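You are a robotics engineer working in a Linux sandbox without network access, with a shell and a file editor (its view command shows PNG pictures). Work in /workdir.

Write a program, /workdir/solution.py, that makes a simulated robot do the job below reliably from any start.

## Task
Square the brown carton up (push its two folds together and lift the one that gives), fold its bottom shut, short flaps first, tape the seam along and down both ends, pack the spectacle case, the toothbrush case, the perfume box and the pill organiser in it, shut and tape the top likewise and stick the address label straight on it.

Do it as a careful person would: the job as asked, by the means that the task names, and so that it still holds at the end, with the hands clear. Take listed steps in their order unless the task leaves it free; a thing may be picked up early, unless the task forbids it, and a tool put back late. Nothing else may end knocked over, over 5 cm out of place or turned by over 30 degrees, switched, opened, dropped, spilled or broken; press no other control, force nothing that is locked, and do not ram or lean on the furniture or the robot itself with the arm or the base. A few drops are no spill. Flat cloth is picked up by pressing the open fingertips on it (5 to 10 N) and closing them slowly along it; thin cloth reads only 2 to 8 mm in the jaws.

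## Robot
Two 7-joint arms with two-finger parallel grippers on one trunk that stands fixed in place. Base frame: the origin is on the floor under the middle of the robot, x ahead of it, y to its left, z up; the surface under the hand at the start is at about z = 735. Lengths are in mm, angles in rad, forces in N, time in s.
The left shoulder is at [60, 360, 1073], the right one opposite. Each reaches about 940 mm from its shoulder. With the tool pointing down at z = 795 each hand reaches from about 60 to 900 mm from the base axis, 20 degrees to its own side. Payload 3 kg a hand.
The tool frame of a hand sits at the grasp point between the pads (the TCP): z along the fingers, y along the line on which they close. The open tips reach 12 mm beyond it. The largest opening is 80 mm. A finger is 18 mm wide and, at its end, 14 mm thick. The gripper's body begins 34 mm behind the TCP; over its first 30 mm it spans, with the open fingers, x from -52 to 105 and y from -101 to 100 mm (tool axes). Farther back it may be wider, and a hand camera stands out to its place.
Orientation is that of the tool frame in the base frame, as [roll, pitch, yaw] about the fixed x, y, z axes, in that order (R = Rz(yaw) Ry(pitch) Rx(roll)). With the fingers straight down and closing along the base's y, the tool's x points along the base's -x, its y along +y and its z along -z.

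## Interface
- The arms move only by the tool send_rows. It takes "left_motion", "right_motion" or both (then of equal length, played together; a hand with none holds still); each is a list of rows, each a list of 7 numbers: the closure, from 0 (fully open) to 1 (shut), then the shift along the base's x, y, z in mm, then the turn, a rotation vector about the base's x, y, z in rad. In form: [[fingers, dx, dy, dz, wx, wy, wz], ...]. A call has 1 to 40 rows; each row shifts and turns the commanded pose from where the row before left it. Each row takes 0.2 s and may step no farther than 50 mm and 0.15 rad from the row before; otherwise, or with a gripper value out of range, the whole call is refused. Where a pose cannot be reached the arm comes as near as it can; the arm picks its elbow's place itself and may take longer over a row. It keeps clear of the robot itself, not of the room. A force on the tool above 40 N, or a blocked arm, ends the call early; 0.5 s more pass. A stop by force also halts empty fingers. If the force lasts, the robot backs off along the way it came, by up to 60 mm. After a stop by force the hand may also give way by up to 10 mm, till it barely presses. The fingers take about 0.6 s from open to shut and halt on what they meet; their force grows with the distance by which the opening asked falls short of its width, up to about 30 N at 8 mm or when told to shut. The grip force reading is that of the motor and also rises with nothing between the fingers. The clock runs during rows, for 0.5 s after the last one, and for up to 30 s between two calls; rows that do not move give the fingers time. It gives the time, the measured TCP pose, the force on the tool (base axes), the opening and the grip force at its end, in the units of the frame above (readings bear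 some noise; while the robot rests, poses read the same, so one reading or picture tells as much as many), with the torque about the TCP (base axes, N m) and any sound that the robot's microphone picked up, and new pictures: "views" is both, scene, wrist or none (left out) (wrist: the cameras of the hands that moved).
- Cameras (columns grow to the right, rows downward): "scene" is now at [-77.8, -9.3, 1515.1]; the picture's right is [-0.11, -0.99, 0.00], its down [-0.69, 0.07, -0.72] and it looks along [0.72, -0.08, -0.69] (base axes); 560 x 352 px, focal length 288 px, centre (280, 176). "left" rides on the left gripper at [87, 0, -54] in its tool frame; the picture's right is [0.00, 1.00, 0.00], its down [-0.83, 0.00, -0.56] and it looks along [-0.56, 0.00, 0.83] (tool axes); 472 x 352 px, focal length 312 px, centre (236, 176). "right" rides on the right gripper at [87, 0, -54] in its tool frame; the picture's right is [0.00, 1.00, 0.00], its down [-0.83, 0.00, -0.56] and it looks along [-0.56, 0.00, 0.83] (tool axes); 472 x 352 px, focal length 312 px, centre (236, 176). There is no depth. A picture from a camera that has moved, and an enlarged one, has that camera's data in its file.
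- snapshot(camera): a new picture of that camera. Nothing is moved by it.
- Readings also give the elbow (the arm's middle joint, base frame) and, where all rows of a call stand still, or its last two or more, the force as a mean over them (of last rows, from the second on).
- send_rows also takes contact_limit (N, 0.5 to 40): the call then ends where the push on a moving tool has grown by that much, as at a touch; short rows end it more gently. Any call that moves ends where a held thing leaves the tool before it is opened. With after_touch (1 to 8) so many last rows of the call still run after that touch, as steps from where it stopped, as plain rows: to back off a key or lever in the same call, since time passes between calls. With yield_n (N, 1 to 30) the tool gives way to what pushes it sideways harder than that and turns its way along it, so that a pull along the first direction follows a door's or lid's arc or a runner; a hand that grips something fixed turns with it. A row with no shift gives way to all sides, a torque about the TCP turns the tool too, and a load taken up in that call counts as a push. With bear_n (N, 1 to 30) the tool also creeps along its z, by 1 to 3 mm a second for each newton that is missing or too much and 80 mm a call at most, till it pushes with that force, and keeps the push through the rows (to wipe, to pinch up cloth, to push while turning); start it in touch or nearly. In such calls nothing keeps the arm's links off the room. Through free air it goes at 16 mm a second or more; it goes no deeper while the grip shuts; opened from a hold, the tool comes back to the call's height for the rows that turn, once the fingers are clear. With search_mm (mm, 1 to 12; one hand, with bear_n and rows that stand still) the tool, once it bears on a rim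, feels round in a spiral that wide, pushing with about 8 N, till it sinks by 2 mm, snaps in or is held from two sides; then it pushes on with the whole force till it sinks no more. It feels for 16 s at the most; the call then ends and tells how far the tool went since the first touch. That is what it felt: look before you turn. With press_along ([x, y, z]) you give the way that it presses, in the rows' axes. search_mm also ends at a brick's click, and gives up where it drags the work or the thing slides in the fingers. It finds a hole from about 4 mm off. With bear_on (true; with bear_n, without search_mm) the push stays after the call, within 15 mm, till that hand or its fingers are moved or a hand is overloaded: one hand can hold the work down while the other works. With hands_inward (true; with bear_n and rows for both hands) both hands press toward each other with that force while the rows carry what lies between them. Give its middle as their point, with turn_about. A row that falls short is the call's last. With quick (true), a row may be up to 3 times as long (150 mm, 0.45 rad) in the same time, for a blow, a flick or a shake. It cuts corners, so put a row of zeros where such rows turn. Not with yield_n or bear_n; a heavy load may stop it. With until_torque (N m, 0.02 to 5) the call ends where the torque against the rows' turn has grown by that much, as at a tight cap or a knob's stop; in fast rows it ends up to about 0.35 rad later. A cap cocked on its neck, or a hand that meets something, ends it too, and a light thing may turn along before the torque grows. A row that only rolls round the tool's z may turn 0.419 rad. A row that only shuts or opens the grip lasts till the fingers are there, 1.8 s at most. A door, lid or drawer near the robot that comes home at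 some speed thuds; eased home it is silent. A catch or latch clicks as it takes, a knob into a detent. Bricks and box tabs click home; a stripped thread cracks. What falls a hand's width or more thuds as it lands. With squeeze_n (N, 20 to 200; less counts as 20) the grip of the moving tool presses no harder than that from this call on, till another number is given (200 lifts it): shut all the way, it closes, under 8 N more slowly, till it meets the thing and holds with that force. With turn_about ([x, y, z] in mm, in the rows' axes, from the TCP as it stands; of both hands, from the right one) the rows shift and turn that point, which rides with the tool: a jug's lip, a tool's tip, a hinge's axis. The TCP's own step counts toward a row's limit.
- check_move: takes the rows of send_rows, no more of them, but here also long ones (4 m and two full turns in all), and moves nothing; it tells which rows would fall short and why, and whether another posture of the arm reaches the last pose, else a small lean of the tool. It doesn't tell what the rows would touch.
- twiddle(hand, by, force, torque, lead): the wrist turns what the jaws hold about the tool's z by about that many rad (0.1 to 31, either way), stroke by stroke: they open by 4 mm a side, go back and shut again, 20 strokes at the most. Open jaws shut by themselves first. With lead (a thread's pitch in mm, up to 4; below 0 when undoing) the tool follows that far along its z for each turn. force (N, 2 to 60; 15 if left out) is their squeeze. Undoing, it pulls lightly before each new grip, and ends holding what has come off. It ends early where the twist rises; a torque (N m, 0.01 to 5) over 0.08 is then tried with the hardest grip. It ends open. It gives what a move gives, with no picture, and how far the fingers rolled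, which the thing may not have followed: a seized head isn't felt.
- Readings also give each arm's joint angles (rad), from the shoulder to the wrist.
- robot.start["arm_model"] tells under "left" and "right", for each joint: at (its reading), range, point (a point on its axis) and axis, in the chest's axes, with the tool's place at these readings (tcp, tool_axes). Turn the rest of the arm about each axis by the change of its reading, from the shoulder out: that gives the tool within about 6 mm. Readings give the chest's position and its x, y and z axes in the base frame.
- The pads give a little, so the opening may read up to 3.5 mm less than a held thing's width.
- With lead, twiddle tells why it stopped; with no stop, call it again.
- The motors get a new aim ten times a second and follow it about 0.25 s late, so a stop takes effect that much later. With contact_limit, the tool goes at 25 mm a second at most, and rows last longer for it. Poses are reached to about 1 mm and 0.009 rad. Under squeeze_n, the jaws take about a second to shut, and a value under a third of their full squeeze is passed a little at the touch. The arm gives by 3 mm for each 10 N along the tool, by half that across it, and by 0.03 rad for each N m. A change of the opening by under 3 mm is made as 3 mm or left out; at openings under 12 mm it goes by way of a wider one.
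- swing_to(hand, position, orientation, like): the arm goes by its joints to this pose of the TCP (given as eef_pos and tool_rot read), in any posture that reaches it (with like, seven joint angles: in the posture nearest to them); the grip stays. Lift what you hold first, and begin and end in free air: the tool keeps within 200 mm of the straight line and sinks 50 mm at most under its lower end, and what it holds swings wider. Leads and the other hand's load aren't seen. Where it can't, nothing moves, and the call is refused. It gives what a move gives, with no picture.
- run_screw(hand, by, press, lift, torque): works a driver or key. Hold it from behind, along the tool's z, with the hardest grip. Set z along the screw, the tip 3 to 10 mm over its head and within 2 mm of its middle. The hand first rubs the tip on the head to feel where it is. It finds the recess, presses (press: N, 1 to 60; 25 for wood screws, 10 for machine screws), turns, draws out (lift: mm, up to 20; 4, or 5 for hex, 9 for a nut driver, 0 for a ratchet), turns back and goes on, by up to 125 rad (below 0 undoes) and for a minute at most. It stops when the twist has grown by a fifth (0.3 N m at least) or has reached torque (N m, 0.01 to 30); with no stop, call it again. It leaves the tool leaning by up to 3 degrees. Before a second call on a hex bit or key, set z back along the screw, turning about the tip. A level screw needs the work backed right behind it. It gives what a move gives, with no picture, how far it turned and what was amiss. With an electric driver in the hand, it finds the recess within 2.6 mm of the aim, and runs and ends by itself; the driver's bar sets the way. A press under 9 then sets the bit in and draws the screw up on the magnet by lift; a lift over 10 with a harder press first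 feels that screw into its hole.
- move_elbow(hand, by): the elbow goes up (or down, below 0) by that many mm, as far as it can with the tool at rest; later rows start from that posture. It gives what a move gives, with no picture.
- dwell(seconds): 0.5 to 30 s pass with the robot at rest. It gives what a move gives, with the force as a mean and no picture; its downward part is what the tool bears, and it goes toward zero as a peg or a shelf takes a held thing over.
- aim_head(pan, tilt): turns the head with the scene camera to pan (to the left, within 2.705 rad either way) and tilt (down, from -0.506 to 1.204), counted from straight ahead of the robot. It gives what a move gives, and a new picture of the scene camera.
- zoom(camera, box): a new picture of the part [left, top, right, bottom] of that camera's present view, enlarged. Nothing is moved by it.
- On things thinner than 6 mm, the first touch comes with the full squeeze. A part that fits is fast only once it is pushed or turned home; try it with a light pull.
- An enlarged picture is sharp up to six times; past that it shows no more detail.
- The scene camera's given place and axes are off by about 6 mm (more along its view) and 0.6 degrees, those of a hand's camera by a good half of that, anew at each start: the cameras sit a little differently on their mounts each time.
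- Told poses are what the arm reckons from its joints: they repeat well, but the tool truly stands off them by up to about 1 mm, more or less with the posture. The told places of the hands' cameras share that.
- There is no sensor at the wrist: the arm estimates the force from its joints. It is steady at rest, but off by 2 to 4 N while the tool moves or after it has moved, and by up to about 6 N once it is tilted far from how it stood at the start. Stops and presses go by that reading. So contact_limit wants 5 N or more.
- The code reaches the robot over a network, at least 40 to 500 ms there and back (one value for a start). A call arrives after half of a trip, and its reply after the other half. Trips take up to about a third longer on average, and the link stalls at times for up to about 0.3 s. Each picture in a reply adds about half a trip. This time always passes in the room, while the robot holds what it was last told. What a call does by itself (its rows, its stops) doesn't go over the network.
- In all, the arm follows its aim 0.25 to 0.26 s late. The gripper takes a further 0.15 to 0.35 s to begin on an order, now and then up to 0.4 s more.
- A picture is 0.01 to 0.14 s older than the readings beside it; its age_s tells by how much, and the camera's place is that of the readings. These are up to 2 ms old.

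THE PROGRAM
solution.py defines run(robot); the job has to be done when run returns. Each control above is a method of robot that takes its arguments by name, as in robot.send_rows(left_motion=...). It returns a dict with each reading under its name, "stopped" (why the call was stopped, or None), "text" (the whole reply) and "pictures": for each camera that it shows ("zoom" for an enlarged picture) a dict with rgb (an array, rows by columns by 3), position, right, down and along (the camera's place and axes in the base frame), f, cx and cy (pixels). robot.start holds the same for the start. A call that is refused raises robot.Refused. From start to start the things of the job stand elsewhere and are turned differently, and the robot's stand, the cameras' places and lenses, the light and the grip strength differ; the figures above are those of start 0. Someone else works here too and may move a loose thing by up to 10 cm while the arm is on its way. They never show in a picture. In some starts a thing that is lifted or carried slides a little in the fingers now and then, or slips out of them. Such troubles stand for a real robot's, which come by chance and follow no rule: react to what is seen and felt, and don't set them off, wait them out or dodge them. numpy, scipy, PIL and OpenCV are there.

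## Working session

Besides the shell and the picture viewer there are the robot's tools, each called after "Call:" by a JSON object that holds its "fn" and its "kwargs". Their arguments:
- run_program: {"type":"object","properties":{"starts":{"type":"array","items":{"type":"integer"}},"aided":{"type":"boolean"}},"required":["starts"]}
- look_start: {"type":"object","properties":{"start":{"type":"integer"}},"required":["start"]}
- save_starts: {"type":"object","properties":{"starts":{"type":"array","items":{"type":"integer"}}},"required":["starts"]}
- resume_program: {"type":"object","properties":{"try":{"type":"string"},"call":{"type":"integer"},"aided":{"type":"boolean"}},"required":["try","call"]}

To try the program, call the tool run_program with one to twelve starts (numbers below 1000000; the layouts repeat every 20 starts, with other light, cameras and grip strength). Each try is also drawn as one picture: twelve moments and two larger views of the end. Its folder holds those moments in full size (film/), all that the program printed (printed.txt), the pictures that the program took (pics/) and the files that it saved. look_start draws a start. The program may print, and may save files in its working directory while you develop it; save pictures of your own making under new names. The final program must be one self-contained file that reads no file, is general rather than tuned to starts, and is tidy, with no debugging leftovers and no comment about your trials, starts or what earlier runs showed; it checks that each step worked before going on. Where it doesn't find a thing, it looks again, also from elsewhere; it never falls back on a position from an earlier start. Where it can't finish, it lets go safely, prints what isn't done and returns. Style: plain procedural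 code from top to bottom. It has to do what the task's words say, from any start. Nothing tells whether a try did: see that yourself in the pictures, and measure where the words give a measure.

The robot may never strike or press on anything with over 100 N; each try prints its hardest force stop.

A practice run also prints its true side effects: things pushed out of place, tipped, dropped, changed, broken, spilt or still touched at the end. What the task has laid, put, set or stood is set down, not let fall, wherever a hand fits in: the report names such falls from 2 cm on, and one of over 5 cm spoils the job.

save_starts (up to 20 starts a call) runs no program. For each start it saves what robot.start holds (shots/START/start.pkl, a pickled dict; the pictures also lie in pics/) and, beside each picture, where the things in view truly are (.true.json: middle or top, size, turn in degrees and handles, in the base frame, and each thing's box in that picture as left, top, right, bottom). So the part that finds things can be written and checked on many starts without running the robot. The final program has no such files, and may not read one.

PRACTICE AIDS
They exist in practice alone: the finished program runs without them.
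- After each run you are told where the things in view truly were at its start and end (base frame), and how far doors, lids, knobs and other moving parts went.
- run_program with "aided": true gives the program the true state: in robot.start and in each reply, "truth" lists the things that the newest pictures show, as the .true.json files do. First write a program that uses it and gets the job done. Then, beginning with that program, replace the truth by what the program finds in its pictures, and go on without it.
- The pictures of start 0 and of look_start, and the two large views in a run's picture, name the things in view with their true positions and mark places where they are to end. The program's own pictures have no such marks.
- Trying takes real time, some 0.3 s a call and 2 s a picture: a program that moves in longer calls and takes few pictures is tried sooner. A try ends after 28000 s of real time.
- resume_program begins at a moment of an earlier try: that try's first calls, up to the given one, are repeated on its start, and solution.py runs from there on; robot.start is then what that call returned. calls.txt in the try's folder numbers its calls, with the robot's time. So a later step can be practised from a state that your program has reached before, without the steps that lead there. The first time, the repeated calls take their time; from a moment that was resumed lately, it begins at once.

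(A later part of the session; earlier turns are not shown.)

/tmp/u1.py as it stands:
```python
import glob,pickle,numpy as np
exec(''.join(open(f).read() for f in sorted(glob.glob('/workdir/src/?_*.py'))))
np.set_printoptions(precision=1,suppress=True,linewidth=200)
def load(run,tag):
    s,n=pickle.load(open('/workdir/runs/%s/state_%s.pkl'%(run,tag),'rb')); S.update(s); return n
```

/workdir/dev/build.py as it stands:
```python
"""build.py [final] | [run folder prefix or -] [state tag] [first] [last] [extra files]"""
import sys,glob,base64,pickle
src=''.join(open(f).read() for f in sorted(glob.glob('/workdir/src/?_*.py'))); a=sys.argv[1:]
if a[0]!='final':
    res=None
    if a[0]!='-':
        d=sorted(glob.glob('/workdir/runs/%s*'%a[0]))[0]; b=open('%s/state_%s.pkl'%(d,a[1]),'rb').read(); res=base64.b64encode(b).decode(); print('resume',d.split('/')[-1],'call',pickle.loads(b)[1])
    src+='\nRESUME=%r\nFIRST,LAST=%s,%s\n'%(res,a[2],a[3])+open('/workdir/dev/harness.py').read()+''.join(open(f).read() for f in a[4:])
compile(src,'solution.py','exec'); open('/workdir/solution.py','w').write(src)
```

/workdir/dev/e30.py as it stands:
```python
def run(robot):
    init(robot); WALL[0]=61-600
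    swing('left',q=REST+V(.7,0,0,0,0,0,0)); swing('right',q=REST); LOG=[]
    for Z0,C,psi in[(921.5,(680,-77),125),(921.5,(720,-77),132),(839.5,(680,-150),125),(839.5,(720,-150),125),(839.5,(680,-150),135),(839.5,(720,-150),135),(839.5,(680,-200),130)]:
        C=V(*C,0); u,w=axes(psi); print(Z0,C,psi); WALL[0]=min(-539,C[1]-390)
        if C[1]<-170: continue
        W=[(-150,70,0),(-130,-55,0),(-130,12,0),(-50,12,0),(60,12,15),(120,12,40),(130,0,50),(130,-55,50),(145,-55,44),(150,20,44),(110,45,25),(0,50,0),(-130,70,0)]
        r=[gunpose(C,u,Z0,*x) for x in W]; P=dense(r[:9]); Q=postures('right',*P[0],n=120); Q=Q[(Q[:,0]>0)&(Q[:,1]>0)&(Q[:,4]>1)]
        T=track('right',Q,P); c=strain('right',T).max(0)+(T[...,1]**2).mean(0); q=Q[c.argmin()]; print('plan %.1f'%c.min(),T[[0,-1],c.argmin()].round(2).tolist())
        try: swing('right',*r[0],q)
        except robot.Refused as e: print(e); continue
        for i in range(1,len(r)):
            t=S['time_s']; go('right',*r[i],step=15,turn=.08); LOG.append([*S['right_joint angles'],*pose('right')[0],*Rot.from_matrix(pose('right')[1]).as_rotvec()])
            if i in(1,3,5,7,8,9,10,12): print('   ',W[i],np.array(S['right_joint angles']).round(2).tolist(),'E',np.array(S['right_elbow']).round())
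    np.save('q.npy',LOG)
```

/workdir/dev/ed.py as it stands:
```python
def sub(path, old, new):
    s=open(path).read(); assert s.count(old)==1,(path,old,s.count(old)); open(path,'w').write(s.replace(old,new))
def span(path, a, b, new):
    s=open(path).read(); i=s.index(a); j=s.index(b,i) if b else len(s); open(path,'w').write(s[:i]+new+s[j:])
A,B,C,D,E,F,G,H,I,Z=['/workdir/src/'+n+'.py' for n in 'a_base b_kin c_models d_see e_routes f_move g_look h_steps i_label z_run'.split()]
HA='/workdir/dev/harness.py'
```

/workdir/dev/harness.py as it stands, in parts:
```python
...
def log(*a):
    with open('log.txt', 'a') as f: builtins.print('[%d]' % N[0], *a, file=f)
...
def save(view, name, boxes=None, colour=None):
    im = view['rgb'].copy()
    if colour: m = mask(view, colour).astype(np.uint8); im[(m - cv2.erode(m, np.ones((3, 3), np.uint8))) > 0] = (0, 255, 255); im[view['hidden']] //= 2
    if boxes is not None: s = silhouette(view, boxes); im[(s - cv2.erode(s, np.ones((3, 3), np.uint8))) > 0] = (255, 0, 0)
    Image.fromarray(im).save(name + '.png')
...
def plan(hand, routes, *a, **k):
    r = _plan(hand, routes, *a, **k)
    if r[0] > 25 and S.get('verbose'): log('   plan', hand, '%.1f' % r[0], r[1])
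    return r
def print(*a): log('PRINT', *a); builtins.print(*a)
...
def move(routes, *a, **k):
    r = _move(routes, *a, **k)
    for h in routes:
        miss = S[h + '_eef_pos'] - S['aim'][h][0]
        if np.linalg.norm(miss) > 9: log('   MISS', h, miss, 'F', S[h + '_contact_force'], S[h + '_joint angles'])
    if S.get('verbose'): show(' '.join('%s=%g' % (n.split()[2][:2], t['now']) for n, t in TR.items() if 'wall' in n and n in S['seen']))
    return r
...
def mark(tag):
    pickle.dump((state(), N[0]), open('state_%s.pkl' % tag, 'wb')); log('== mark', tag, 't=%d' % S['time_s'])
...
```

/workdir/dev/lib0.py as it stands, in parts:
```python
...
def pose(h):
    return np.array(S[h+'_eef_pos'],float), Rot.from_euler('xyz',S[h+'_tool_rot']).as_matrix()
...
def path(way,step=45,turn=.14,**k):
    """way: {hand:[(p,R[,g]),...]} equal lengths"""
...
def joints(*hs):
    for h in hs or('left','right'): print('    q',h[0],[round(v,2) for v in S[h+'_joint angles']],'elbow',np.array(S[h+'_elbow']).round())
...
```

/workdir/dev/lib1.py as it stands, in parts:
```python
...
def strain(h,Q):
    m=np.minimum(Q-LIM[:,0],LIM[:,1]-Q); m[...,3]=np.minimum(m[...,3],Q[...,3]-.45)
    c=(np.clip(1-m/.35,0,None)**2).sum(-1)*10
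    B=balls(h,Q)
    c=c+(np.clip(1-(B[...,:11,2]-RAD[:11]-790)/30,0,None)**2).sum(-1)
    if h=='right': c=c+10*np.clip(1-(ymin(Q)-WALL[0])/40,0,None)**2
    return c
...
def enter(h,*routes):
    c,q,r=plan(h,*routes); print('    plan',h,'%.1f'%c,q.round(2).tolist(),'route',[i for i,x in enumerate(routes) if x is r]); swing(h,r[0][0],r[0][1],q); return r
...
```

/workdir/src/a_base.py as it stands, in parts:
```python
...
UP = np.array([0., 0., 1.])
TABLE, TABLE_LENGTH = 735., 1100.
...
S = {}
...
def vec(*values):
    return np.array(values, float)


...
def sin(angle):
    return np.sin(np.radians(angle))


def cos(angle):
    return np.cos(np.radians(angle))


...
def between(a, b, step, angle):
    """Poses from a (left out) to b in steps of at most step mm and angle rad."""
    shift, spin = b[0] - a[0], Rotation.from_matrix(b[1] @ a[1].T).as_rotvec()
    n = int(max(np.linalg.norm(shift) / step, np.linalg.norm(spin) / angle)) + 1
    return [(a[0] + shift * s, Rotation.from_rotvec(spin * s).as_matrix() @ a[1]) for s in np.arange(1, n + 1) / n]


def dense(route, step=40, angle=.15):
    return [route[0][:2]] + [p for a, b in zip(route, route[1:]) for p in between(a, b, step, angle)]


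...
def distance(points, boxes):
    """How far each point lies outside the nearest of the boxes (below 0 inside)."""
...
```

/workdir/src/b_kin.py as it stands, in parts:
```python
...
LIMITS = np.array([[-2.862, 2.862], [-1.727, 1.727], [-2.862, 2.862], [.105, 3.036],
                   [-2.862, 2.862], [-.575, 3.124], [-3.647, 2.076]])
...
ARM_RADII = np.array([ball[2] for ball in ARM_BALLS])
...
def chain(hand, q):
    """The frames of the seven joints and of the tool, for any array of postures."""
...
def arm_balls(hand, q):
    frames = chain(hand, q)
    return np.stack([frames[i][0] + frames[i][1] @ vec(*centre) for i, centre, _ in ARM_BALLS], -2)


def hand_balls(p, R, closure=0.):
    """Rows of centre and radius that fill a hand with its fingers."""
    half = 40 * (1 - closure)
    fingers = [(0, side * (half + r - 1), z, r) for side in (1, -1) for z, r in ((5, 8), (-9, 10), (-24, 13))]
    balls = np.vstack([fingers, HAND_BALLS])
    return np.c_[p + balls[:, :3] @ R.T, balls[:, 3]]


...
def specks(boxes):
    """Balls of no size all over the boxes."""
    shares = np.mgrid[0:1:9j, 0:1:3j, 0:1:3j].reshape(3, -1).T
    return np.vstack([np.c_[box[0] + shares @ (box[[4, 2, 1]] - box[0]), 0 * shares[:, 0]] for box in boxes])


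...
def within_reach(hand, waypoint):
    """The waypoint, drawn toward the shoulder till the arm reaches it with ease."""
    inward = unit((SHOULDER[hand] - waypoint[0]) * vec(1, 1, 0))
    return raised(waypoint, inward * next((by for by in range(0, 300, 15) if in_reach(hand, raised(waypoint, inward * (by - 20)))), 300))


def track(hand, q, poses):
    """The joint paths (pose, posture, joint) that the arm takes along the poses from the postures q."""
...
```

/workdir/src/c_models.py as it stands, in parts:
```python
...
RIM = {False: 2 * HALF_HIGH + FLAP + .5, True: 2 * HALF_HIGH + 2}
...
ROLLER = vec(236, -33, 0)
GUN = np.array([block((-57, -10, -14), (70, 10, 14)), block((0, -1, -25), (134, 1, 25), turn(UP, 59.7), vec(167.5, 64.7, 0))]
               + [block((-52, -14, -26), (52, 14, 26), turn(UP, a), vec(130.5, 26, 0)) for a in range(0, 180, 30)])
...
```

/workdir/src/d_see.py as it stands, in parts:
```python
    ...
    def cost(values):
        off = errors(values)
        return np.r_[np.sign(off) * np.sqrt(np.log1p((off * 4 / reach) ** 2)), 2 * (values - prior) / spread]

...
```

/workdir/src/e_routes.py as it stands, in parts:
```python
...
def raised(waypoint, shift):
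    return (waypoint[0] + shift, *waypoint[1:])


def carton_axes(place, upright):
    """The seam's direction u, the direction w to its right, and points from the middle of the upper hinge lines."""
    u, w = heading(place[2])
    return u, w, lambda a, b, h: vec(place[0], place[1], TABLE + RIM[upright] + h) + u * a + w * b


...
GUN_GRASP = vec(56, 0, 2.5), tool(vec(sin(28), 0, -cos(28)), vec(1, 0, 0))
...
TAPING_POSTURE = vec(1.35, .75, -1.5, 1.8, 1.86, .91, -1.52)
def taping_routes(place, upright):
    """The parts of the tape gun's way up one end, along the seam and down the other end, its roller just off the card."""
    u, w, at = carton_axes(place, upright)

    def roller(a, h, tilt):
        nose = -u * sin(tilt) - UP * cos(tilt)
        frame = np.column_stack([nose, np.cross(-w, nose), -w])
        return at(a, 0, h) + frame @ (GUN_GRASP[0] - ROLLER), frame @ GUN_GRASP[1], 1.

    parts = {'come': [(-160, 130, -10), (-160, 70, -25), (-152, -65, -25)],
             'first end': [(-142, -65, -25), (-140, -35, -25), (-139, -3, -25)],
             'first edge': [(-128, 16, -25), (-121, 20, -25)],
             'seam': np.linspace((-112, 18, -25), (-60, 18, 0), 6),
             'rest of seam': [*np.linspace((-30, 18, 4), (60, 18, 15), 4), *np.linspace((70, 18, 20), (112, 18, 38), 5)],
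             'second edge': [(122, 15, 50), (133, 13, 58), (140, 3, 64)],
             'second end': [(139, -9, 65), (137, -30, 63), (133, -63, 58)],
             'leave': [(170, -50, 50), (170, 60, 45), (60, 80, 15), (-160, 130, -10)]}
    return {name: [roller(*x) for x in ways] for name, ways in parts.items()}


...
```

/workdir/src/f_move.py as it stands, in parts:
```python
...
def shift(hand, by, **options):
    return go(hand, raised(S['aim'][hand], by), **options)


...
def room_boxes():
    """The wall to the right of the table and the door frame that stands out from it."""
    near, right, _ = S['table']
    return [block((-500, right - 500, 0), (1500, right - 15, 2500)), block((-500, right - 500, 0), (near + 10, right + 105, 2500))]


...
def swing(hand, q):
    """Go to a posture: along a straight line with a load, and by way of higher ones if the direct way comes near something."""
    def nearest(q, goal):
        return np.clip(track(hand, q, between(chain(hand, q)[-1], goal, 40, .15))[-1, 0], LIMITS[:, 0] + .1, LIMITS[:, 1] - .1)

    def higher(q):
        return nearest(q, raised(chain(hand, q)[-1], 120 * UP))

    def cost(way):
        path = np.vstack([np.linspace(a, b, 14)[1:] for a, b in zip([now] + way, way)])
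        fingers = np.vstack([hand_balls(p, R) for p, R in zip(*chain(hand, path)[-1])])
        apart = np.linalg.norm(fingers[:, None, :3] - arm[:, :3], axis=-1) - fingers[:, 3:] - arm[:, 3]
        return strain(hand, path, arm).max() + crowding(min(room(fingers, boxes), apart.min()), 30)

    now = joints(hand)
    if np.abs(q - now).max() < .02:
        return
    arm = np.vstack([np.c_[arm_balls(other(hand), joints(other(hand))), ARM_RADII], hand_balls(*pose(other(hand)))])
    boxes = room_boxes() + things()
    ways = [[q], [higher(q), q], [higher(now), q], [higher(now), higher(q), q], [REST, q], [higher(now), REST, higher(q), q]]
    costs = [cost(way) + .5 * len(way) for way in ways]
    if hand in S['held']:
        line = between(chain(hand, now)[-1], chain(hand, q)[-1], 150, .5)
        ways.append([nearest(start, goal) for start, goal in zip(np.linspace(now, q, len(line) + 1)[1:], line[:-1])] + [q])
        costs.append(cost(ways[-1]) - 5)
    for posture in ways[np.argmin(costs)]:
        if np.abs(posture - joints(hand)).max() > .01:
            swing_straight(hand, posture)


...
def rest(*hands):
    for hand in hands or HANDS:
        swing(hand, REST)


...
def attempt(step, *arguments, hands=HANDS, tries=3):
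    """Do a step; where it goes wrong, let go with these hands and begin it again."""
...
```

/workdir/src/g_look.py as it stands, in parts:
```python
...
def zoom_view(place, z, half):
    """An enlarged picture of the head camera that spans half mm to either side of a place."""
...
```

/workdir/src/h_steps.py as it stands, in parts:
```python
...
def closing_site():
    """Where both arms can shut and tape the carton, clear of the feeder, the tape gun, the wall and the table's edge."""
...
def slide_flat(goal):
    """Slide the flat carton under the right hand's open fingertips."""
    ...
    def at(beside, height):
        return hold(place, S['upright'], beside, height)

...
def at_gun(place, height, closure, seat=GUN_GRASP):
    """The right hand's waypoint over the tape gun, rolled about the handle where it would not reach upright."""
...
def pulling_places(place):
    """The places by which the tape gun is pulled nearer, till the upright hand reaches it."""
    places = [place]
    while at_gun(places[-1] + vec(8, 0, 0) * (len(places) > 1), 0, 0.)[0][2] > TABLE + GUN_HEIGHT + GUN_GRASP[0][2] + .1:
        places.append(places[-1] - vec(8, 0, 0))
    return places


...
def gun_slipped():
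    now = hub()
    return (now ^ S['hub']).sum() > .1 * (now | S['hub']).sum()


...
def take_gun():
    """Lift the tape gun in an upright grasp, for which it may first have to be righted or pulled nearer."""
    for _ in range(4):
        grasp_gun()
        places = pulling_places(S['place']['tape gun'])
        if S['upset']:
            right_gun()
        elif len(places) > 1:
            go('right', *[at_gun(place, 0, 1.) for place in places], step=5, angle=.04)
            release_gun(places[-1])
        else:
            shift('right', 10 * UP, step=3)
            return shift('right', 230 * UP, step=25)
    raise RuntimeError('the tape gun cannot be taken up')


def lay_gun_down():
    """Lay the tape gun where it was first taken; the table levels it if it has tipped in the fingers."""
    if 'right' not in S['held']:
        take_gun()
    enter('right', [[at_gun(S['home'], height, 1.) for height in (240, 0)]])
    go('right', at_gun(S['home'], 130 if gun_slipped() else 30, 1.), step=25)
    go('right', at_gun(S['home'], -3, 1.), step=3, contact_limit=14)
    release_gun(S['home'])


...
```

View /workdir/m.png

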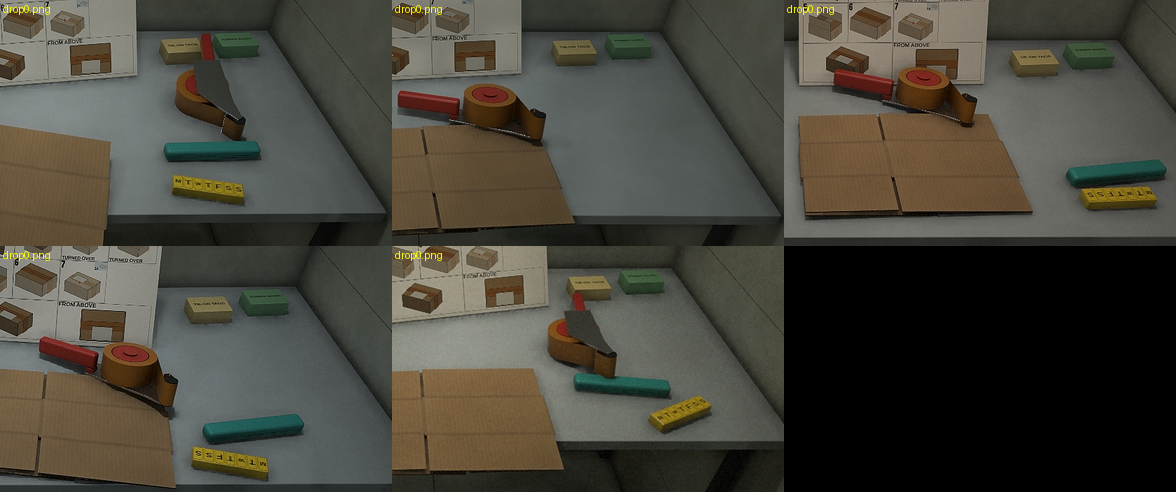

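```bash
cd /workdir; cat dev/g8.py; tail -32 runs/113_start51/log.txt | cut -c1-170; grep -h -A1 "press" runs/109*/log.txt | grep -B1 hub | grep -v "^--" | cut -c1-120 | paste - - | awk '{$1="";print}' | cut -c1-200
```

```text
def tell(tag):
    call('snapshot', camera='scene'); t = TR['red tape gun']; p, R = pose('right'); G = GUN_GRASP[1] @ R.T
    log(tag, 'carton', true_place('carton') - S['place']['carton'], TR['brown carton'].get('tilt'), 'tcp', -G @ (vec(*t['handles'][0]) - p), 'dir', G @ (vec(*t['centre']) - t['handles'][0]), 'w', S['right_width'], 'F', S['right_contact_force'], 'L', S['left_eef_pos'], S['left_contact_force'])
_shift = shift
def shift(hand, by, **k):
    r = _shift(hand, by, **k)
    if hand == 'right' and S.get('beside') and k.get('step') == 3 and abs(by[2]) < .1: tell('press')
    return r
_tr = taping_routes
_go = go
def go(hand, *route, **k):
    if hand == 'right' and S.get('beside') and k.get('step') == 5 and len(route) == 3 and 'angle' in k:
        for w in [route[0]] + [x for a, b in zip(route, route[1:]) for x in between(a, b, 12, 1)]: _go(hand, w, **k); tell('down')
        return False
    r = _go(hand, *route, **k)
    if hand == 'right' and S.get('beside') and k.get('step') in (5, 6, 12): tell('go%d' % k['step'])
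    return r
[159] ## tape the bottom
[163] tape gun ('right',) [ 797.9 -300.6  -89.2] err [-0.1  0.4 -0.2] [0.87, 0.87, 0.45, 0.37] None [  2.3   9.6 -24.4] 1.0 0
[167] hub 48923 0.000 true tcp [55.6  0.1  2.7] dir [93.2 17.2 -0.2] grip 21.6 F [1.9, -1.8, -0.4]
[176] hub 47779 0.025 true tcp [56.  -0.4  1.8] dir [93.5 16.8 -2.2] grip 22.2 F [1.5, -1.7, -3.3]
[179] hub 47787 0.027 true tcp [56.1 -0.3  1.4] dir [94.5 17.1 -1.9] grip 22.0 F [0.2, -0.7, -0.2]
[185] press 15.8 in 6 [0.7, 0.9, 4.7, 5.5, 5.8, 6.4] F [4.3, -5.1, -2.8]
[190] press 7.8 in 3 [0.4, 0.6, 4.0] F [1.0, -0.2, 3.7]
[192]    MISS left [-1.2 -0.7 -9.3] F [-0.4, -1.1, -1.8] [-0.084, 0.466, 0.574, 1.84, 0.218, 0.77, -1.382]
[196] go12 carton [   1.1    0.2 -180.4] 90 tcp [55.3  0.4  3.1] dir [93.5 17.4 -0.1] w 22.1 F [1.1, -0.7, 5.5] L [693.8, 85.4, 938.4] [-2.2, 1.3, 18.6]
[198] go6 carton [   1.1    0.2 -180.4] 90 tcp [54.8 -0.1  2.8] dir [93.  17.1  0.4] w 22.1 F [0.5, -2.7, -3.0] L [693.8, 85.3, 938.5] [-2.3, 1.1, 17.2]
[200] go5 carton [   1.1    0.2 -180.4] 90 tcp [55.   0.5  3.4] dir [93.5 16.8  1. ] w 22.1 F [1.1, -1.3, -2.1] L [693.8, 85.3, 938.5] [-2.1, 1.0, 16.8]
[202] press carton [   1.1    0.2 -180.4] 90 tcp [55.  -0.2  2.8] dir [94.5 16.8  0.4] w 22.1 F [-2.0, 0.3, -2.3] L [693.8, 85.3, 938.5] [-2.0, 0.9, 17.4]
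[204] press carton [   1.1   -0.8 -180.4] 90 tcp [54.7 -1.   3.4] dir [93.6 15.6 -0.1] w 22.4 F [-0.5, 0.5, -2.2] L [694.0, 84.7, 938.5] [-0.5, 0.2, 17.5]
[206] press carton [   1.1   -0.8 -180.4] 90 tcp [54.3 -2.1  3.3] dir [93.8 13.6  0.8] w 22.7 F [-1.9, 1.6, -3.0] L [694.0, 84.7, 938.5] [0.2, -0.8, 16.8]
[208] press carton [   1.1   -0.8 -180.4] 90 tcp [54.7 -2.7  3.3] dir [94.2 12.8  0.7] w 23.0 F [-2.6, 1.7, -2.2] L [694.0, 84.7, 938.5] [-0.5, -0.4, 17.3]
[210] press carton [   1.1   -0.8 -180.4] 90 tcp [54.3 -3.8  3.1] dir [95.1 11.   0.7] w 23.2 F [-2.7, 1.6, -1.6] L [694.0, 84.7, 938.5] [0.0, -0.8, 16.9]
[212] press carton [   1.1   -0.8 -180.4] 90 tcp [54.2 -4.9  3.9] dir [94.7  8.8  2.2] w 23.5 F [-2.2, 2.6, -0.9] L [694.0, 84.7, 938.5] [-0.1, -0.5, 17.2]
[212] press 18.3 in 14 [0.5, 2.7, 3.2, 4.6, 5.1, 4.5] F [-2.2, 2.6, -0.9]
[214] down carton [   1.1   -0.8 -180.4] 90 tcp [54.4 -4.8  3.9] dir [94.7  8.6  2.4] w 23.5 F [-1.9, 2.6, -0.6] L [694.0, 84.7, 938.5] [0.0, -0.5, 17.3]
[216] down carton [   1.1   -0.8 -180.4] 90 tcp [53.7 -5.4  3.8] dir [94.8  8.   1.9] w 24.1 F [-3.1, 1.3, -0.3] L [694.1, 84.6, 938.4] [-0.2, -0.9, 17.7]
[218] down carton [   1.1   -0.8 -180.4] 90 tcp [53.2 -6.4  4.4] dir [94.8  6.4  3.3] w 24.1 F [-3.4, 1.1, -1.8] L [694.1, 84.6, 938.4] [-0.6, -0.5, 17.7]
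[220] down carton [   1.1   -0.8 -180.4] 90 tcp [53.4 -6.3  3.9] dir [95.3  6.4  3. ] w 24.4 F [-2.3, 1.1, -2.4] L [694.1, 84.6, 938.4] [-0.2, -1.2, 17.5]
[222] down carton [   1.1   -0.8 -180.4] 90 tcp [53.4 -7.   4.3] dir [94.9  5.2  3.6] w 24.4 F [-1.7, 0.4, -0.4] L [694.1, 84.6, 938.4] [-0.1, -0.5, 17.3]
[224] down carton [   1.1   -0.8 -180.4] 90 tcp [53.3 -8.   4.9] dir [94.5  4.1  4. ] w 24.6 F [-1.1, 1.0, -2.2] L [694.1, 84.6, 938.4] [-0.2, -0.8, 17.2]
[226]    MISS left [-0.5 -0.8 -9. ] F [0.1, -1.3, -1.5] [-0.271, 0.845, 0.677, 1.267, 0.281, 1.368, -1.88]
[232] hub 43657 0.108 true tcp [52.3  0.2  1.8] dir [93.3 17.5 -2.1] grip 21.6 F [0.1, -0.4, -4.8]
[240] tape gun ('right',) [ 798.7 -303.1  -89. ] err [-0.3  0.9 -0. ] [0.88, 0.88, 0.46, 0.37] None [  2.3   9.6 -24.5] 0.9 0
[243] carton [688.4  -7.3 133.3  90.5  90.   89.9  90.    0.7] err [-0.   0.5  0.3] [0.88] 
[252] taped True 0.24
[252] == mark 6 t=402
 press 20.9 in 7 [0.8, 2.0, 3.7, 4.2, 4.8, 4.5] F [-2.5, 2.5, -1.9] [214] hub 44978 0.114 true tcp [54. -0.4 1.6] dir [94.3 16.6 -2.7] grip 22.3 F [0.9, -0.2, -2.8]
 press 11.5 in 5 [-0.8, 1.5, 4.3, 4.4, 4.6] F [0.0, 5.4, -2.9] [160] hub 57849 0.014 true tcp [55.4 -0.2 2.6] dir [93.6 17.7 -0.5] grip 40.7 F [-0.2, 1.2, -4.7]
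 press 13.1 in 4 [0.7, 1.5, 4.7, 6.2] F [0.3, 5.9, -2.9] [386] hub 57666 0.017 true tcp [55.2 0.3 3.1] dir [93.6 17.7 0.1] grip 41.3 F [-2.3, 0.3, -4.3]
 press 13.8 in 5 [1.5, 2.2, 5.7, 6.7, 7.2] F [-2.6, 5.4, -6.5] [177] hub 49366 0.024 true tcp [53.4 0. 3.7] dir [93. 17.5 -0.1] grip 29.3 F [0.5, 1.9, -1.8]
 press 13.3 in 5 [1.6, 2.1, 6.7, 6.9, 7.1] F [-2.2, 3.3, -3.9] [176] hub 48993 0.017 true tcp [56. 0.2 4. ] dir [93.3 17.6 0.4] grip 35.2 F [-1.7, -0.8, -4.5]
 press 15.6 in 5 [0.7, 1.8, 3.3, 5.5, 6.3] F [-2.4, 2.6, -3.2] [403] hub 49770 0.020 true tcp [55.7 -1. 2.7] dir [93.3 17.2 0.1] grip 34.8 F [-1.2, -0.9, -4.7]
 press 10.5 in 4 [0.1, 3.3, 4.4, 5.4] F [-3.0, 4.6, -1.5] [192] hub 50019 0.062 true tcp [52.5 -0.1 2.4] dir [92.9 17.5 -1.9] grip 26.4 F [1.2, -0.3, -4.1]
 press 14.5 in 5 [0.6, 0.6, 4.9, 5.8, 6.5] F [0.1, 4.8, -3.9] [178] hub 47469 0.015 true tcp [56.8 -0.4 3. ] dir [93.4 16.7 0.3] grip 32.0 F [1.4, 1.3, -3.9]
 press 12.5 in 4 [-0.1, 0.9, 4.5, 5.2] F [0.0, 4.7, -3.3] [416] hub 46743 0.014 true tcp [57.1 0.4 3.3] dir [93.7 17.3 -0.4] grip 32.2 F [0.8, 1.0, -3.6]
```

```bash
cd /workdir; cat > solution.py <<'EOF'
import numpy as np
from scipy.spatial.transform import Rotation
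def run(robot):
    r = robot.snapshot(camera='right'); r2 = robot.dwell(seconds=.5)
    t = r['truth']; t = t['things'] if isinstance(t, dict) else t
    t = [x for x in t if x['name'] == 'red tape gun'][0]
    p, R = np.array(r2['right_eef_pos']), Rotation.from_euler('xyz', r2['right_tool_rot']).as_matrix()
    s, c = np.sin(np.radians(28)), np.cos(np.radians(28)); z = np.array([s, 0, -c]); x = np.array([c, 0, s]); G = np.column_stack([x, np.cross(z, x), z]) @ R.T
    print(r2['right_width'], r2['right_grasp_force'], 'tcp', (-G @ (np.array(t['handles'][0]) - p)).round(1), 'dir', (G @ (np.array(t['centre']) - t['handles'][0])).round(1))
EOF
cat > /tmp/v2.py <<'EOF'
exec(open('/tmp/u1.py').read())
np.set_printoptions(precision=2)
for run,tag in (('109_start51','5'),('109_start51','13'),('109_start55','5'),('109_start55','13')):
  load(run,tag); place=S['place']['carton']; up=S['upright']; u,w,at=carton_axes(place,up); print(run,place,up,S['table'][0])
  def roller(a, h, tilt):
        nose = -u * sin(tilt) - UP * cos(tilt)
        frame = np.column_stack([nose, np.cross(-w, nose), -w])
        return at(a, 0, h) + frame @ (GUN_GRASP[0] - ROLLER), frame @ GUN_GRASP[1], 1.
  parts=taping_routes(place,up)
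  for t in (64,75,85):
    parts['second edge'][-1]=roller(140,3,t); parts['second end']=[roller(139,-9,t),roller(137,-30,t),roller(133,-63,t-6)]
    route=[x for k,v in parts.items() if k!='leave' for x in v]
    c,q,_=plan('right',[route],like=TAPING_POSTURE); path=track('right',q,dense(route))[:,0]
    left=np.vstack([np.c_[arm_balls('left',joints('left')),ARM_RADII],hand_balls(*pose('left'))])
    print(t,'%.1f'%c,path[-4],path[-1],route[-1][0].round(), arm_balls('right',path[-1])[[2,6]].round())
print(LIMITS.T)
EOF
python3 /tmp/v2.py | paste -s -d' ' | sed 's/109_/\n109_/g; s/ \(64\|75\|85\) /\n\1 /g; s/  */ /g'
```

```text
109_start51 [686.39 -8.03 133.43] False 544.0
64 7.8 [ 2.06 1.31 -1.27 1.61 2.5 -0.23 -2.3 ] [ 2.07 1.41 -1.28 1.66 2.6 -0.13 -2.2 ] [500. 185. 982.] [[ -43. -45. 1037.] [ 276. 192. 998.]]
75 10.2 [ 2.06 1.47 -1.27 1.53 2.47 -0.32 -2.31] [ 2.06 1.56 -1.26 1.56 2.56 -0.25 -2.2 ] [486. 200. 954.] [[-37. -52. 988.] [261. 207. 939.]]
85 30.3 [ 2.04 1.6 -1.26 1.46 2.44 -0.41 -2.32] [ 2.03 1.67 -1.25 1.45 2.51 -0.37 -2.21] [476. 211. 925.] [[-25. -62. 951.] [255. 214. 884.]] 
109_start51 [686.35 -28.27 128.68] True 544.0
64 10.3 [ 1.92 1.36 -1.03 1.56 2.03 -0.4 -1.77] [ 1.97 1.54 -1.11 1.6 2.09 -0.25 -1.56] [517. 180. 898.] [[-24. -49. 985.] [294. 165. 875.]]
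75 63.7 [ 1.83 1.43 -0.92 1.4 1.98 -0.6 -1.91] [ 1.84 1.52 -0.94 1.41 2. -0.52 -1.73] [504. 196. 870.] [[ -0. -44. 984.] [283. 190. 828.]]
85 176.5 [ 1.75 1.53 -0.86 1.22 1.97 -0.74 -2.06] [ 1.73 1.6 -0.84 1.18 1.99 -0.71 -1.94] [495. 207. 842.] [[ 28. -49. 957.] [277. 210. 785.]] 
109_start55 [731.71 -15.65 132.72] False 644.0
64 11.4 [ 1.97 1.32 -1.23 1.61 2.11 -0.19 -1.92] [ 1.98 1.49 -1.29 1.65 2.27 -0.05 -1.82] [548. 180. 982.] [[ -14. -41. 1010.] [ 324. 168. 971.]]
75 13.4 [ 1.94 1.43 -1.19 1.54 2.07 -0.32 -1.95] [ 1.96 1.57 -1.23 1.56 2.16 -0.21 -1.81] [534. 195. 954.] [[ -9. -47. 981.] [313. 179. 915.]]
85 27.5 [ 1.9 1.52 -1.14 1.45 2.03 -0.44 -2.01] [ 1.9 1.62 -1.15 1.44 2.08 -0.38 -1.87] [524. 206. 925.] [[ 4. -50. 962.] [308. 188. 866.]] 
109_start55 [716.49 -68.68 126.87] True 644.0
64 15.5 [ 1.93 1.44 -1.11 1.68 1.89 -0.28 -1.54] [ 2. 1.7 -1.22 1.7 2.02 -0.07 -1.33] [554. 144. 898.] [[-15. -63. 940.] [332. 118. 868.]]
75 53.2 [ 1.8 1.41 -0.91 1.51 1.8 -0.56 -1.72] [ 1.81 1.52 -0.94 1.53 1.79 -0.48 -1.49] [541. 161. 870.] [[ 10. -42. 986.] [322. 143. 821.]]
85 161.0 [ 1.72 1.51 -0.86 1.34 1.85 -0.71 -1.92] [ 1.7 1.58 -0.84 1.3 1.86 -0.67 -1.78] [532. 173. 842.] [[ 37. -46. 963.] [316. 170. 779.]] [[-2.86 -1.73 -2.86 0.1 -2.86 -0.57 -3.65] [ 2.86 1.73 2.86 3.04 2.86 3.12 2.08]]
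```

Call:
{"fn": "resume_program", "kwargs": {"try": "114_start73", "call": 419, "aided": true}}

```text
start 73: the program ran to its end; ended at 945 s after 2 calls; force stops 0; side effects: lp gun is still touched; picture: runs/116_start73/film.png
truly, at the start (base frame, mm): brown carton middle [737.0, -147.0, 737.0], turned -90.0 degrees; spectacle case middle [622.0, 113.0, 752.0], turned -88.0 degrees; brown carton inside top [692.0, -147.0, 823.0], turned -90.0 degrees; toothbrush case middle [694.0, -624.0, 748.0], turned -83.0 degrees; perfume box middle [723.0, 136.0, 753.0], turned 121.0 degrees; pill organiser middle [632.0, -601.0, 746.0], turned 93.0 degrees; address label middle [837.0, 113.0, 810.0], turned -90.0 degrees; brown carton back bottom flap middle [643.0, -317.0, 747.0], turned to 0.0 degrees (shut 90.0, open 0.0); brown carton left bottom flap middle [647.0, -112.0, 744.0], turned to 0.0 degrees (shut 90.0, open 0.0); brown carton front bottom flap middle [643.0, -147.0, 737.0], turned to 0.0 degrees (shut 90.0, open 0.0); brown carton back wall middle [737.0, -317.0, 747.0], turned to 178.0 degrees (shut 90.0, open 0.0); brown carton left wall middle [737.0, -112.0, 744.0], turned to 2.0 degrees (shut 90.0, open 0.0)
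truly, at the end (base frame, mm): brown carton middle [752.0, -50.0, 787.0], turned -56.0 degrees; spectacle case middle [712.0, -75.0, 759.0], turned -65.0 degrees; brown carton inside top [680.0, -99.0, 743.0], turned -56.0 degrees; perfume box middle [642.0, -134.0, 759.0], turned 121.0 degrees; address label middle [837.0, 113.0, 810.0], turned -90.0 degrees; red tape gun middle [806.0, -291.0, 1099.0], turned 124.0 degrees; brown carton front top flap middle [716.0, -74.0, 838.0], turned to 90.3 degrees (shut 90.0, open 0.0); brown carton left top flap middle [636.0, -34.0, 834.0], turned to 90.0 degrees (shut 90.0, open 0.0); brown carton left wall middle [612.0, 2.0, 787.0], turned to 89.8 degrees (shut 90.0, open 0.0); brown carton back top flap middle [644.0, -124.0, 838.0], turned to 90.2 degrees (shut 90.0, open 0.0); brown carton front bottom flap middle [716.0, -74.0, 737.0], turned to 90.0 degrees (shut 90.0, open 0.0); brown carton left bottom flap middle [636.0, -34.0, 740.0], turned to 89.7 degrees (shut 90.0, open 0.0); label feeder middle [863.0, 113.0, 772.0], turned -90.0 degrees; brown carton back wall middle [609.0, -148.0, 787.0], turned to 90.2 degrees (shut 90.0, open 0.0); brown carton back bottom flap middle [644.0, -124.0, 737.0], turned to 90.0 degrees (shut 90.0, open 0.0); lost property register middle [1072.0, 138.0, 746.0], turned -94.0 degrees
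truly, parts that move: brown carton back bottom flap turns from 90 (shut) to 0 (open) degrees: 0 at the start, -0.8 to 90.3 on the way, 90 at the end; brown carton left bottom flap turns from 90 (shut) to 0 (open) degrees: 0 at the start, 0 to 99.4 on the way, 89.7 at the end; brown carton front bottom flap turns from 90 (shut) to 0 (open) degrees: 0 at the start, -1.3 to 90.3 on the way, 90 at the end; brown carton back wall turns from 90 (shut) to 0 (open) degrees: 178 at the start, 67.7 to 178 on the way, 90.2 at the end; brown carton left wall turns from 90 (shut) to 0 (open) degrees: 2 at the start, 2 to 112.3 on the way, 89.8 at the end; brown carton left top flap turns from 90 (shut) to 0 (open) degrees: 0 at the start, 0 to 95.3 on the way, 90 at the end; brown carton front top flap turns from 90 (shut) to 0 (open) degrees: 0 at the start, -65.2 to 90.3 on the way, 90.3 at the end; brown carton back top flap turns from 90 (shut) to 0 (open) degrees: 0 at the start, -108.1 to 90.3 on the way, 90.2 at the end
22.0 28.2 tcp [53.6 -1.5  1.7] dir [93.5 16.5  0.7]
```

```bash
cd /workdir; cat > /tmp/v3.py <<'EOF'
exec(open('/tmp/u1.py').read())
np.set_printoptions(precision=2)
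for run in ('109_start51','109_start55','109_start60','109_start62'):
 for tag in ('5','13'):
  load(run,tag); place=S['place']['carton']; up=S['upright']; u,w,at=carton_axes(place,up); home=pulling_places(S['place']['tape gun'])[-1]; print(run,place.round(),up,np.array(S['table']),home.round())
  parts=taping_routes(place,up); route=[x for v in parts.values() for x in v]
  c,q,_=plan('right',[route],like=TAPING_POSTURE); q0=track('right',q,dense(parts['come']))[-1,0]
  back=[parts['come'][-1],raised(parts['come'][-1],-40*u),at_gun(home,80,1.),at_gun(home,0,1.)]
  path=track('right',q0,dense(back))[:,0]
  print('  ',q0,path[len(path)//2],path[-1],'%.1f'%strain('right',path).max(), 'grasp',plan('right',[[at_gun(home,170,1.),at_gun(home,0,1.)]])[1], 'rot %.0f'%np.degrees(Rotation.from_matrix(back[0][1]@back[-1][1].T).magnitude()))
EOF
python3 /tmp/v3.py
```

```text
109_start51 [686.  -8. 133.] False [ 544. -636.  472.] [ 799. -301.  -89.]
   [ 0.81  1.09 -1.14  1.45  2.2   1.31 -1.31] [ 0.68  1.45 -1.49  1.08  1.57  1.56 -1.59] [ 0.83  1.83 -1.59  1.15  1.34  1.33 -1.84] 45.9 grasp [ 0.02  0.79  0.13  1.26 -0.62  1.22 -1.2 ] rot 110
109_start51 [686. -28. 129.] True [ 544. -636.  472.] [ 799. -303.  -89.]
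   [ 0.8   1.14 -1.07  1.56  2.3   1.27 -1.45] [ 0.71  1.45 -1.43  1.19  1.63  1.49 -1.6 ] [ 0.83  1.82 -1.57  1.15  1.33  1.32 -1.84] 18.7 grasp [ 0.12  0.78 -0.02  1.27 -0.51  1.18 -1.26] rot 113
109_start55 [732. -16. 133.] False [ 644. -736.  372.] [ 837. -453.  -87.]
   [ 0.59  1.09 -0.94  1.18  2.07  1.18 -1.26] [ 0.15  1.46 -1.33  0.42  1.52  1.55 -1.43] [-0.08  1.75 -1.67 -0.    1.17  1.35 -1.61] 72.6 grasp [-0.07  0.94 -0.04  1.03 -0.5   1.15 -1.52] rot 112
109_start55 [716. -69. 127.] True [ 644. -736.  372.] [ 839. -455.  -85.]
   [ 0.72  1.25 -1.14  1.47  2.36  1.33 -1.38] [ 0.38  1.56 -1.57  0.86  1.79  1.56 -1.63] [ 0.42  1.91 -1.8   0.84  1.52  1.3  -1.98] 22.8 grasp [-0.12  0.95  0.06  1.02 -0.58  1.15 -1.52] rot 116
109_start60 [683. -84. 130.] False [ 540. -732.  376.] [ 796. -427.  -80.]
   [ 0.69  0.93 -1.02  1.56  2.06  1.29 -1.42] [ 0.53  1.32 -1.32  1.13  1.47  1.48 -1.79] [ 0.7   1.73 -1.42  1.24  1.27  1.07 -2.17] 10.6 grasp [-0.04  0.74 -0.05  1.38 -0.54  0.97 -1.52] rot 117
109_start60 [686. -99. 123.] True [ 540. -732.  376.] [ 796. -428.  -80.]
   [ 0.8   1.18 -1.18  1.7   2.37  1.38 -1.45] [ 0.6   1.52 -1.53  1.26  1.82  1.57 -1.79] [ 0.7   1.96 -1.69  1.24  1.58  1.25 -2.2 ] 27.3 grasp [-0.05  0.74 -0.03  1.38 -0.55  0.97 -1.52] rot 121
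109_start62 [715. -62. 134.] False [ 596. -680.  424.] [ 842. -387.  -85.]
   [ 0.63  1.14 -1.11  1.27  2.18  1.35 -1.29] [ 0.24  1.49 -1.49  0.52  1.67  1.58 -1.47] [ 0.51  1.85 -1.71  0.83  1.41  1.3  -1.89] 22.9 grasp [ 0.02  0.95 -0.03  1.   -0.5   1.19 -1.47] rot 112
109_start62 [687. -79. 122.] True [ 596. -680.  424.] [ 842. -391.  -83.]
   [ 0.78  1.04 -1.05  1.72  2.28  1.24 -1.52] [ 0.55  1.44 -1.39  1.11  1.61  1.45 -1.7 ] [ 0.51  1.8  -1.59  0.85  1.3   1.24 -1.92] 14.6 grasp [-0.06  0.95  0.09  1.01 -0.6   1.19 -1.47] rot 120
```

```bash
cd /workdir; cat > /tmp/e3.py <<'EOF'
exec(open('/workdir/dev/ed.py').read())
sub(E,"    parts = {'come': [(-160, 130, -10), (-160, 70, -25), (-152, -65, -25)],","    low = (-200, 70 - RIM[upright], -25)\n    parts = {'come': [low, (-152, -65, -25)],")
sub(E,"(60, 80, 15), (-160, 130, -10)]}","(60, 80, 15), (-170, 55, -15), low]}")
sub(H,"return shift('right', 230 * UP, step=25)","return shift('right', 70 * UP, step=15)")
sub(H,"""    enter('right', [[at_gun(S['home'], height, 1.) for height in (240, 0)]])
    go('right', at_gun(S['home'], 130 if gun_slipped() else 30, 1.), step=25)
""","""    heights = (200, 130, 0) if gun_slipped() else (80, 30, 0)
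    go('right', enter('right', [[at_gun(S['home'], height, 1.) for height in heights]])[1], step=15)
""")
EOF
python3 /tmp/e3.py; cat > /tmp/v4.py <<'EOF'
exec(open('/tmp/u1.py').read())
np.set_printoptions(precision=2)
def swing_straight(hand,q,splits=3):
    P.extend(np.linspace(joints(hand),q,12)); S[hand+'_joint angles']=q.tolist(); W.append(1)
def go(*a,**k): pass
def report(tag):
    low=[];car=[];arm=[]
    for q in P:
        p,R=chain('right',q)[-1]; F=R@GUN_GRASP[1].T; pts=specks(GUN); pts[:,:3]=p+(pts[:,:3]-GUN_GRASP[0])@F.T
        hb=hand_balls(p,R,.7); low.append((pts[:,2].min()-TABLE,(hb[:,2]-hb[:,3]).min()-TABLE,(pts[27:,2]).mean()-TABLE,pts[:,0].max())); car.append(distance(pts[:,:3],S['boxes']['carton']).min()); 
        ab=arm_balls('right',q); arm.append(((distance(ab,S['boxes']['carton'])-ARM_RADII).min(),(ab[:,2]-ARM_RADII).min()-TABLE,distance(pts[:,:3],room_boxes()).min()))
    low=np.array(low); print('  ',tag,len(W),'gun low',low[::6,0].round(),'com',low[:,2].max().round(),'hand %.0f'%low[:,1].min(),'carton %.0f'%min(car),'arm',np.min(arm,0).round()); P.clear(); W.clear()
P=[];W=[]
for run in ('109_start51','109_start55','109_start60','109_start62'):
 for tag in ('5','13'):
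  load(run,tag); place=S['place']['carton']; up=S['upright']; home=pulling_places(S['place']['tape gun'])[-1]
  parts=taping_routes(place,up); route=[x for v in parts.values() for x in v]
  q=plan('right',[[at_gun(home,170,1.),at_gun(home,0,1.)]])[1]; S['right_joint angles']=track('right',q,dense([at_gun(home,170,1.),at_gun(home,80,1.)]))[-1,0]; S['held']={'right':1}
  old=[(at(-160,0,130)+(F:=np.column_stack([n:=u*sin(10)-UP*cos(10),np.cross(-w,n),-w]))@(GUN_GRASP[0]-ROLLER),F@GUN_GRASP[1]) for u,w,at in [carton_axes(place,up)]]
  c0,q0,_=plan('right',[old+route[1:-1]],like=vec(1.35, .75, -1.5, 1.8, 1.86, .91, -1.52)); q1=track('right',q0,dense(old+route[1::-1]))[-1,0]
  c,q,_=plan('right',[route],like=TAPING_POSTURE); print(run,up,'old %.1f'%c0,q1,'new %.1f'%c,q)
  enter('right',[route],like=TAPING_POSTURE); report('go')
  enter('right',[[at_gun(home,h,1.) for h in (80,30,0)]]); report('back')
EOF
sed -i 's/TAPING_POSTURE = vec(.*/TAPING_POSTURE = vec(.65, 1.1, -1.05, 1.4, 2.2, 1.3, -1.35)/' src/e_routes.py; python3 /tmp/v4.py | sed 's/  */ /g'
```

```text
109_start51 False old 9.2 [ 0.64 1.23 -1.09 1.25 2.26 1.31 -1.32] new 2.0 [ 0.58 1.14 -0.94 1.24 2.13 1.24 -1.36]
 go 4 gun low [83. 53. 40. 19. 18. 13. 29. 45.] com 142.0 hand 99 carton 60 arm [ 67. 191. 113.]
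 back 4 gun low [77. 40. 29. 12. 18. 21. 40. 58.] com 142.0 hand 99 carton 60 arm [ 66. 191. 113.]
109_start51 True old 10.1 [ 0.69 1.16 -1.1 1.42 2.26 1.31 -1.37] new 6.5 [ 0.69 1.18 -1.11 1.43 2.27 1.31 -1.36]
 go 4 gun low [83. 53. 39. 17. 16. 10. 28. 42.] com 142.0 hand 99 carton 60 arm [126. 191. 112.]
 back 4 gun low [77. 38. 28. 9. 16. 19. 39. 57.] com 142.0 hand 99 carton 60 arm [125. 191. 112.]
109_start55 False old 11.5 [ 0.41 1.28 -0.91 0.9 2.11 1.17 -1.23] new 7.7 [ 0.44 1.33 -1.03 0.91 2.22 1.22 -1.2 ]
 go 2 gun low [ 83. -3. 197. 132.] com 262.0 hand 84 carton 60 arm [154. 189. 59.]
 back 2 gun low [ 77. -3. 203. 138.] com 229.0 hand 99 carton 60 arm [154. 191. 59.]
109_start55 True old 15.6 [ 0.6 1.27 -1.17 1.31 2.34 1.35 -1.3 ] new 11.1 [ 0.59 1.25 -1.15 1.3 2.31 1.34 -1.31]
 go 5 gun low [83. 60. 46. 26. 20. 8. 14. 15. 33. 48.] com 142.0 hand 99 carton 60 arm [162. 191. 57.]
 back 5 gun low [77. 44. 33. 13. 14. 9. 20. 28. 46. 63.] com 142.0 hand 99 carton 60 arm [161. 191. 57.]
109_start60 False old 5.1 [ 0.52 1.09 -0.97 1.38 2.12 1.31 -1.43] new 3.1 [ 0.55 1.12 -1.02 1.38 2.16 1.35 -1.41]
 go 5 gun low [83. 61. 45. 27. 19. 9. 13. 16. 33. 49.] com 142.0 hand 99 carton 60 arm [ 83. 191. 79.]
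 back 5 gun low [77. 45. 33. 14. 13. 9. 19. 29. 45. 64.] com 142.0 hand 99 carton 60 arm [ 86. 191. 79.]
109_start60 True old 11.6 [ 0.64 1.11 -1.12 1.56 2.24 1.35 -1.43] new 8.1 [ 0.66 1.14 -1.15 1.57 2.27 1.37 -1.41]
 go 5 gun low [83. 60. 44. 25. 17. 6. 11. 12. 31. 47.] com 142.0 hand 99 carton 60 arm [134. 191. 78.]
 back 5 gun low [77. 43. 31. 10. 11. 6. 17. 27. 44. 63.] com 142.0 hand 99 carton 60 arm [137. 191. 78.]
109_start62 False old 15.7 [ 0.43 1.31 -1.06 1. 2.23 1.33 -1.26] new 10.5 [ 0.44 1.32 -1.08 1. 2.25 1.33 -1.26]
 go 4 gun low [83. 56. 39. 19. 16. 9. 28. 42.] com 142.0 hand 99 carton 60 arm [ 65. 191. 69.]
 back 4 gun low [77. 38. 28. 9. 16. 21. 39. 60.] com 142.0 hand 99 carton 60 arm [ 64. 191. 69.]
109_start62 True old 10.4 [ 0.68 1.06 -1.08 1.6 2.23 1.29 -1.44] new 10.7 [ 0.65 1.02 -1.03 1.6 2.18 1.25 -1.47]
 go 5 gun low [83. 58. 45. 24. 18. 7. 12. 14. 32. 49.] com 142.0 hand 99 carton 60 arm [134. 191. 63.]
 back 5 gun low [77. 45. 32. 13. 12. 8. 18. 27. 45. 62.] com 142.0 hand 99 carton 60 arm [133. 191. 63.]
```

```bash
cd /workdir; cat > /tmp/e4.py <<'EOF'
exec(open('/workdir/dev/ed.py').read())
sub(E,"70 - RIM[upright]","80 - RIM[upright]")
sub(H,"return shift('right', 70 * UP, step=15)","return shift('right', 80 * UP, step=15)")
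sub(H,"else (80, 30, 0)","else (90, 30, 0)")
sub(F,"""        line = between(chain(hand, now)[-1], chain(hand, q)[-1], 150, .5)
""","""        line = [within_reach(hand, raised(p, 40 * UP)) for p in between(chain(hand, now)[-1], chain(hand, q)[-1], 150, .5)]
""")
sub(F,"costs.append(cost(ways[-1]) - 5)","costs.append(cost(ways[-1]) - 10)")
sub(F,"along a straight line with a load","along a flat arch with a load")
EOF
python3 /tmp/e4.py; sed -i 's/at_gun(home,80/at_gun(home,90/; s/(80,30,0)/(90,30,0)/; s/,q1,.new/,"new/; s/%.1f.%c,q)/%.1f"%c)/' /tmp/v4.py; sed -i "s/'109_start60','109_start62'/'109_start60','109_start62','109_start56','109_start63'/" /tmp/v4.py; python3 /tmp/v4.py | sed 's/  */ /g' | grep -v back
```

```text
109_start51 False old 9.2 new 1.5
 go 4 gun low [93. 86. 90. 69. 68. 63. 79. 74.] com 168.0 hand 109 carton 60 arm [ 74. 201. 113.]
109_start51 True old 10.1 new 8.5
 go 4 gun low [93. 86. 89. 67. 66. 60. 78. 72.] com 168.0 hand 109 carton 60 arm [135. 201. 112.]
109_start55 False old 11.5 new 6.2
 go 4 gun low [93. 88. 89. 67. 66. 62. 78. 77.] com 168.0 hand 109 carton 60 arm [158. 201. 59.]
109_start55 True old 15.6 new 11.8
 go 5 gun low [93. 92. 96. 75. 70. 59. 64. 66. 83. 77.] com 172.0 hand 109 carton 60 arm [169. 201. 57.]
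109_start60 False old 5.1 new 2.1
 go 5 gun low [93. 94. 95. 76. 69. 59. 63. 66. 83. 78.] com 172.0 hand 109 carton 60 arm [ 88. 201. 79.]
109_start60 True old 11.6 new 9.6
 go 5 gun low [93. 93. 94. 74. 67. 56. 61. 62. 81. 76.] com 172.0 hand 109 carton 60 arm [142. 201. 78.]
109_start62 False old 15.7 new 8.1
 go 4 gun low [93. 87. 89. 68. 66. 62. 78. 74.] com 168.0 hand 109 carton 60 arm [ 71. 201. 69.]
109_start62 True old 10.4 new 10.2
 go 5 gun low [93. 91. 95. 73. 68. 56. 62. 63. 82. 76.] com 172.0 hand 109 carton 60 arm [142. 201. 63.]
109_start56 False old 6.3 new 4.4
 go 5 gun low [93. 92. 96. 76. 70. 59. 64. 66. 83. 78.] com 172.0 hand 109 carton 60 arm [ 69. 201. 103.]
109_start56 True old 12.6 new 11.0
 go 5 gun low [93. 93. 95. 76. 69. 59. 63. 65. 83. 78.] com 172.0 hand 109 carton 60 arm [130. 201. 102.]
109_start63 False old 8.8 new 1.7
 go 5 gun low [93. 93. 96. 77. 70. 61. 64. 68. 83. 80.] com 172.0 hand 109 carton 60 arm [ 67. 201. 102.]
109_start63 True old 12.9 new 11.2
 go 5 gun low [93. 93. 95. 75. 69. 58. 63. 65. 83. 78.] com 172.0 hand 109 carton 60 arm [130. 201. 101.]
```

```bash
cd /workdir; cat > dev/g5.py <<'EOF'

_grip = grip
def grip(hand, closure, **k):
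    w = _grip(hand, closure, **k)
    if closure == 1: log('grip', w, S['right_eef_pos'])
    return w
_ss = swing_straight
class Dropped(Exception): pass
def swing_straight(hand, q, *a):
    if 'drop' in S:
        f = S['drop']; S['drop'] -= 1
        if f <= 1:
            del S['drop']; _ss(hand, joints(hand) + max(f, .1) * (q - joints(hand))); raise Dropped
    _ss(hand, q, *a)
def extra_step():
    rng = np.random.default_rng(int(abs(S['place']['spectacle case'][1] * 100)))
    slide_flat(S['place']['flat carton'] + vec(-10, 150, 0))
    for k in range(4):
        upright = bool(rng.integers(2)); S['upright'] = upright; place = closing_site()
        attempt(take_gun)
        f = S['drop'] = rng.uniform(.7, 4.8)
        try: enter('right', [[way for ways in taping_routes(place, upright).values() for way in ways]], like=TAPING_POSTURE)
        except (Dropped, RuntimeError): pass
        S.pop('drop', 0); S['held'] = {}; grip('right', .4); shift('right', -40 * S['aim']['right'][1][:, 2] + 60 * UP); rest('right'); log('DROP %.2f' % f, upright); save(zoom_view(vec(820, -330), 760, 400), 'drop%d' % k); mark('d%d' % k)
        attempt(lay_gun_down, hands=['right'], tries=4); rest('right'); log('BACK')
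EOF
python3 dev/build.py - - 0 1 dev/g5.py
```

```text
(no output)
```

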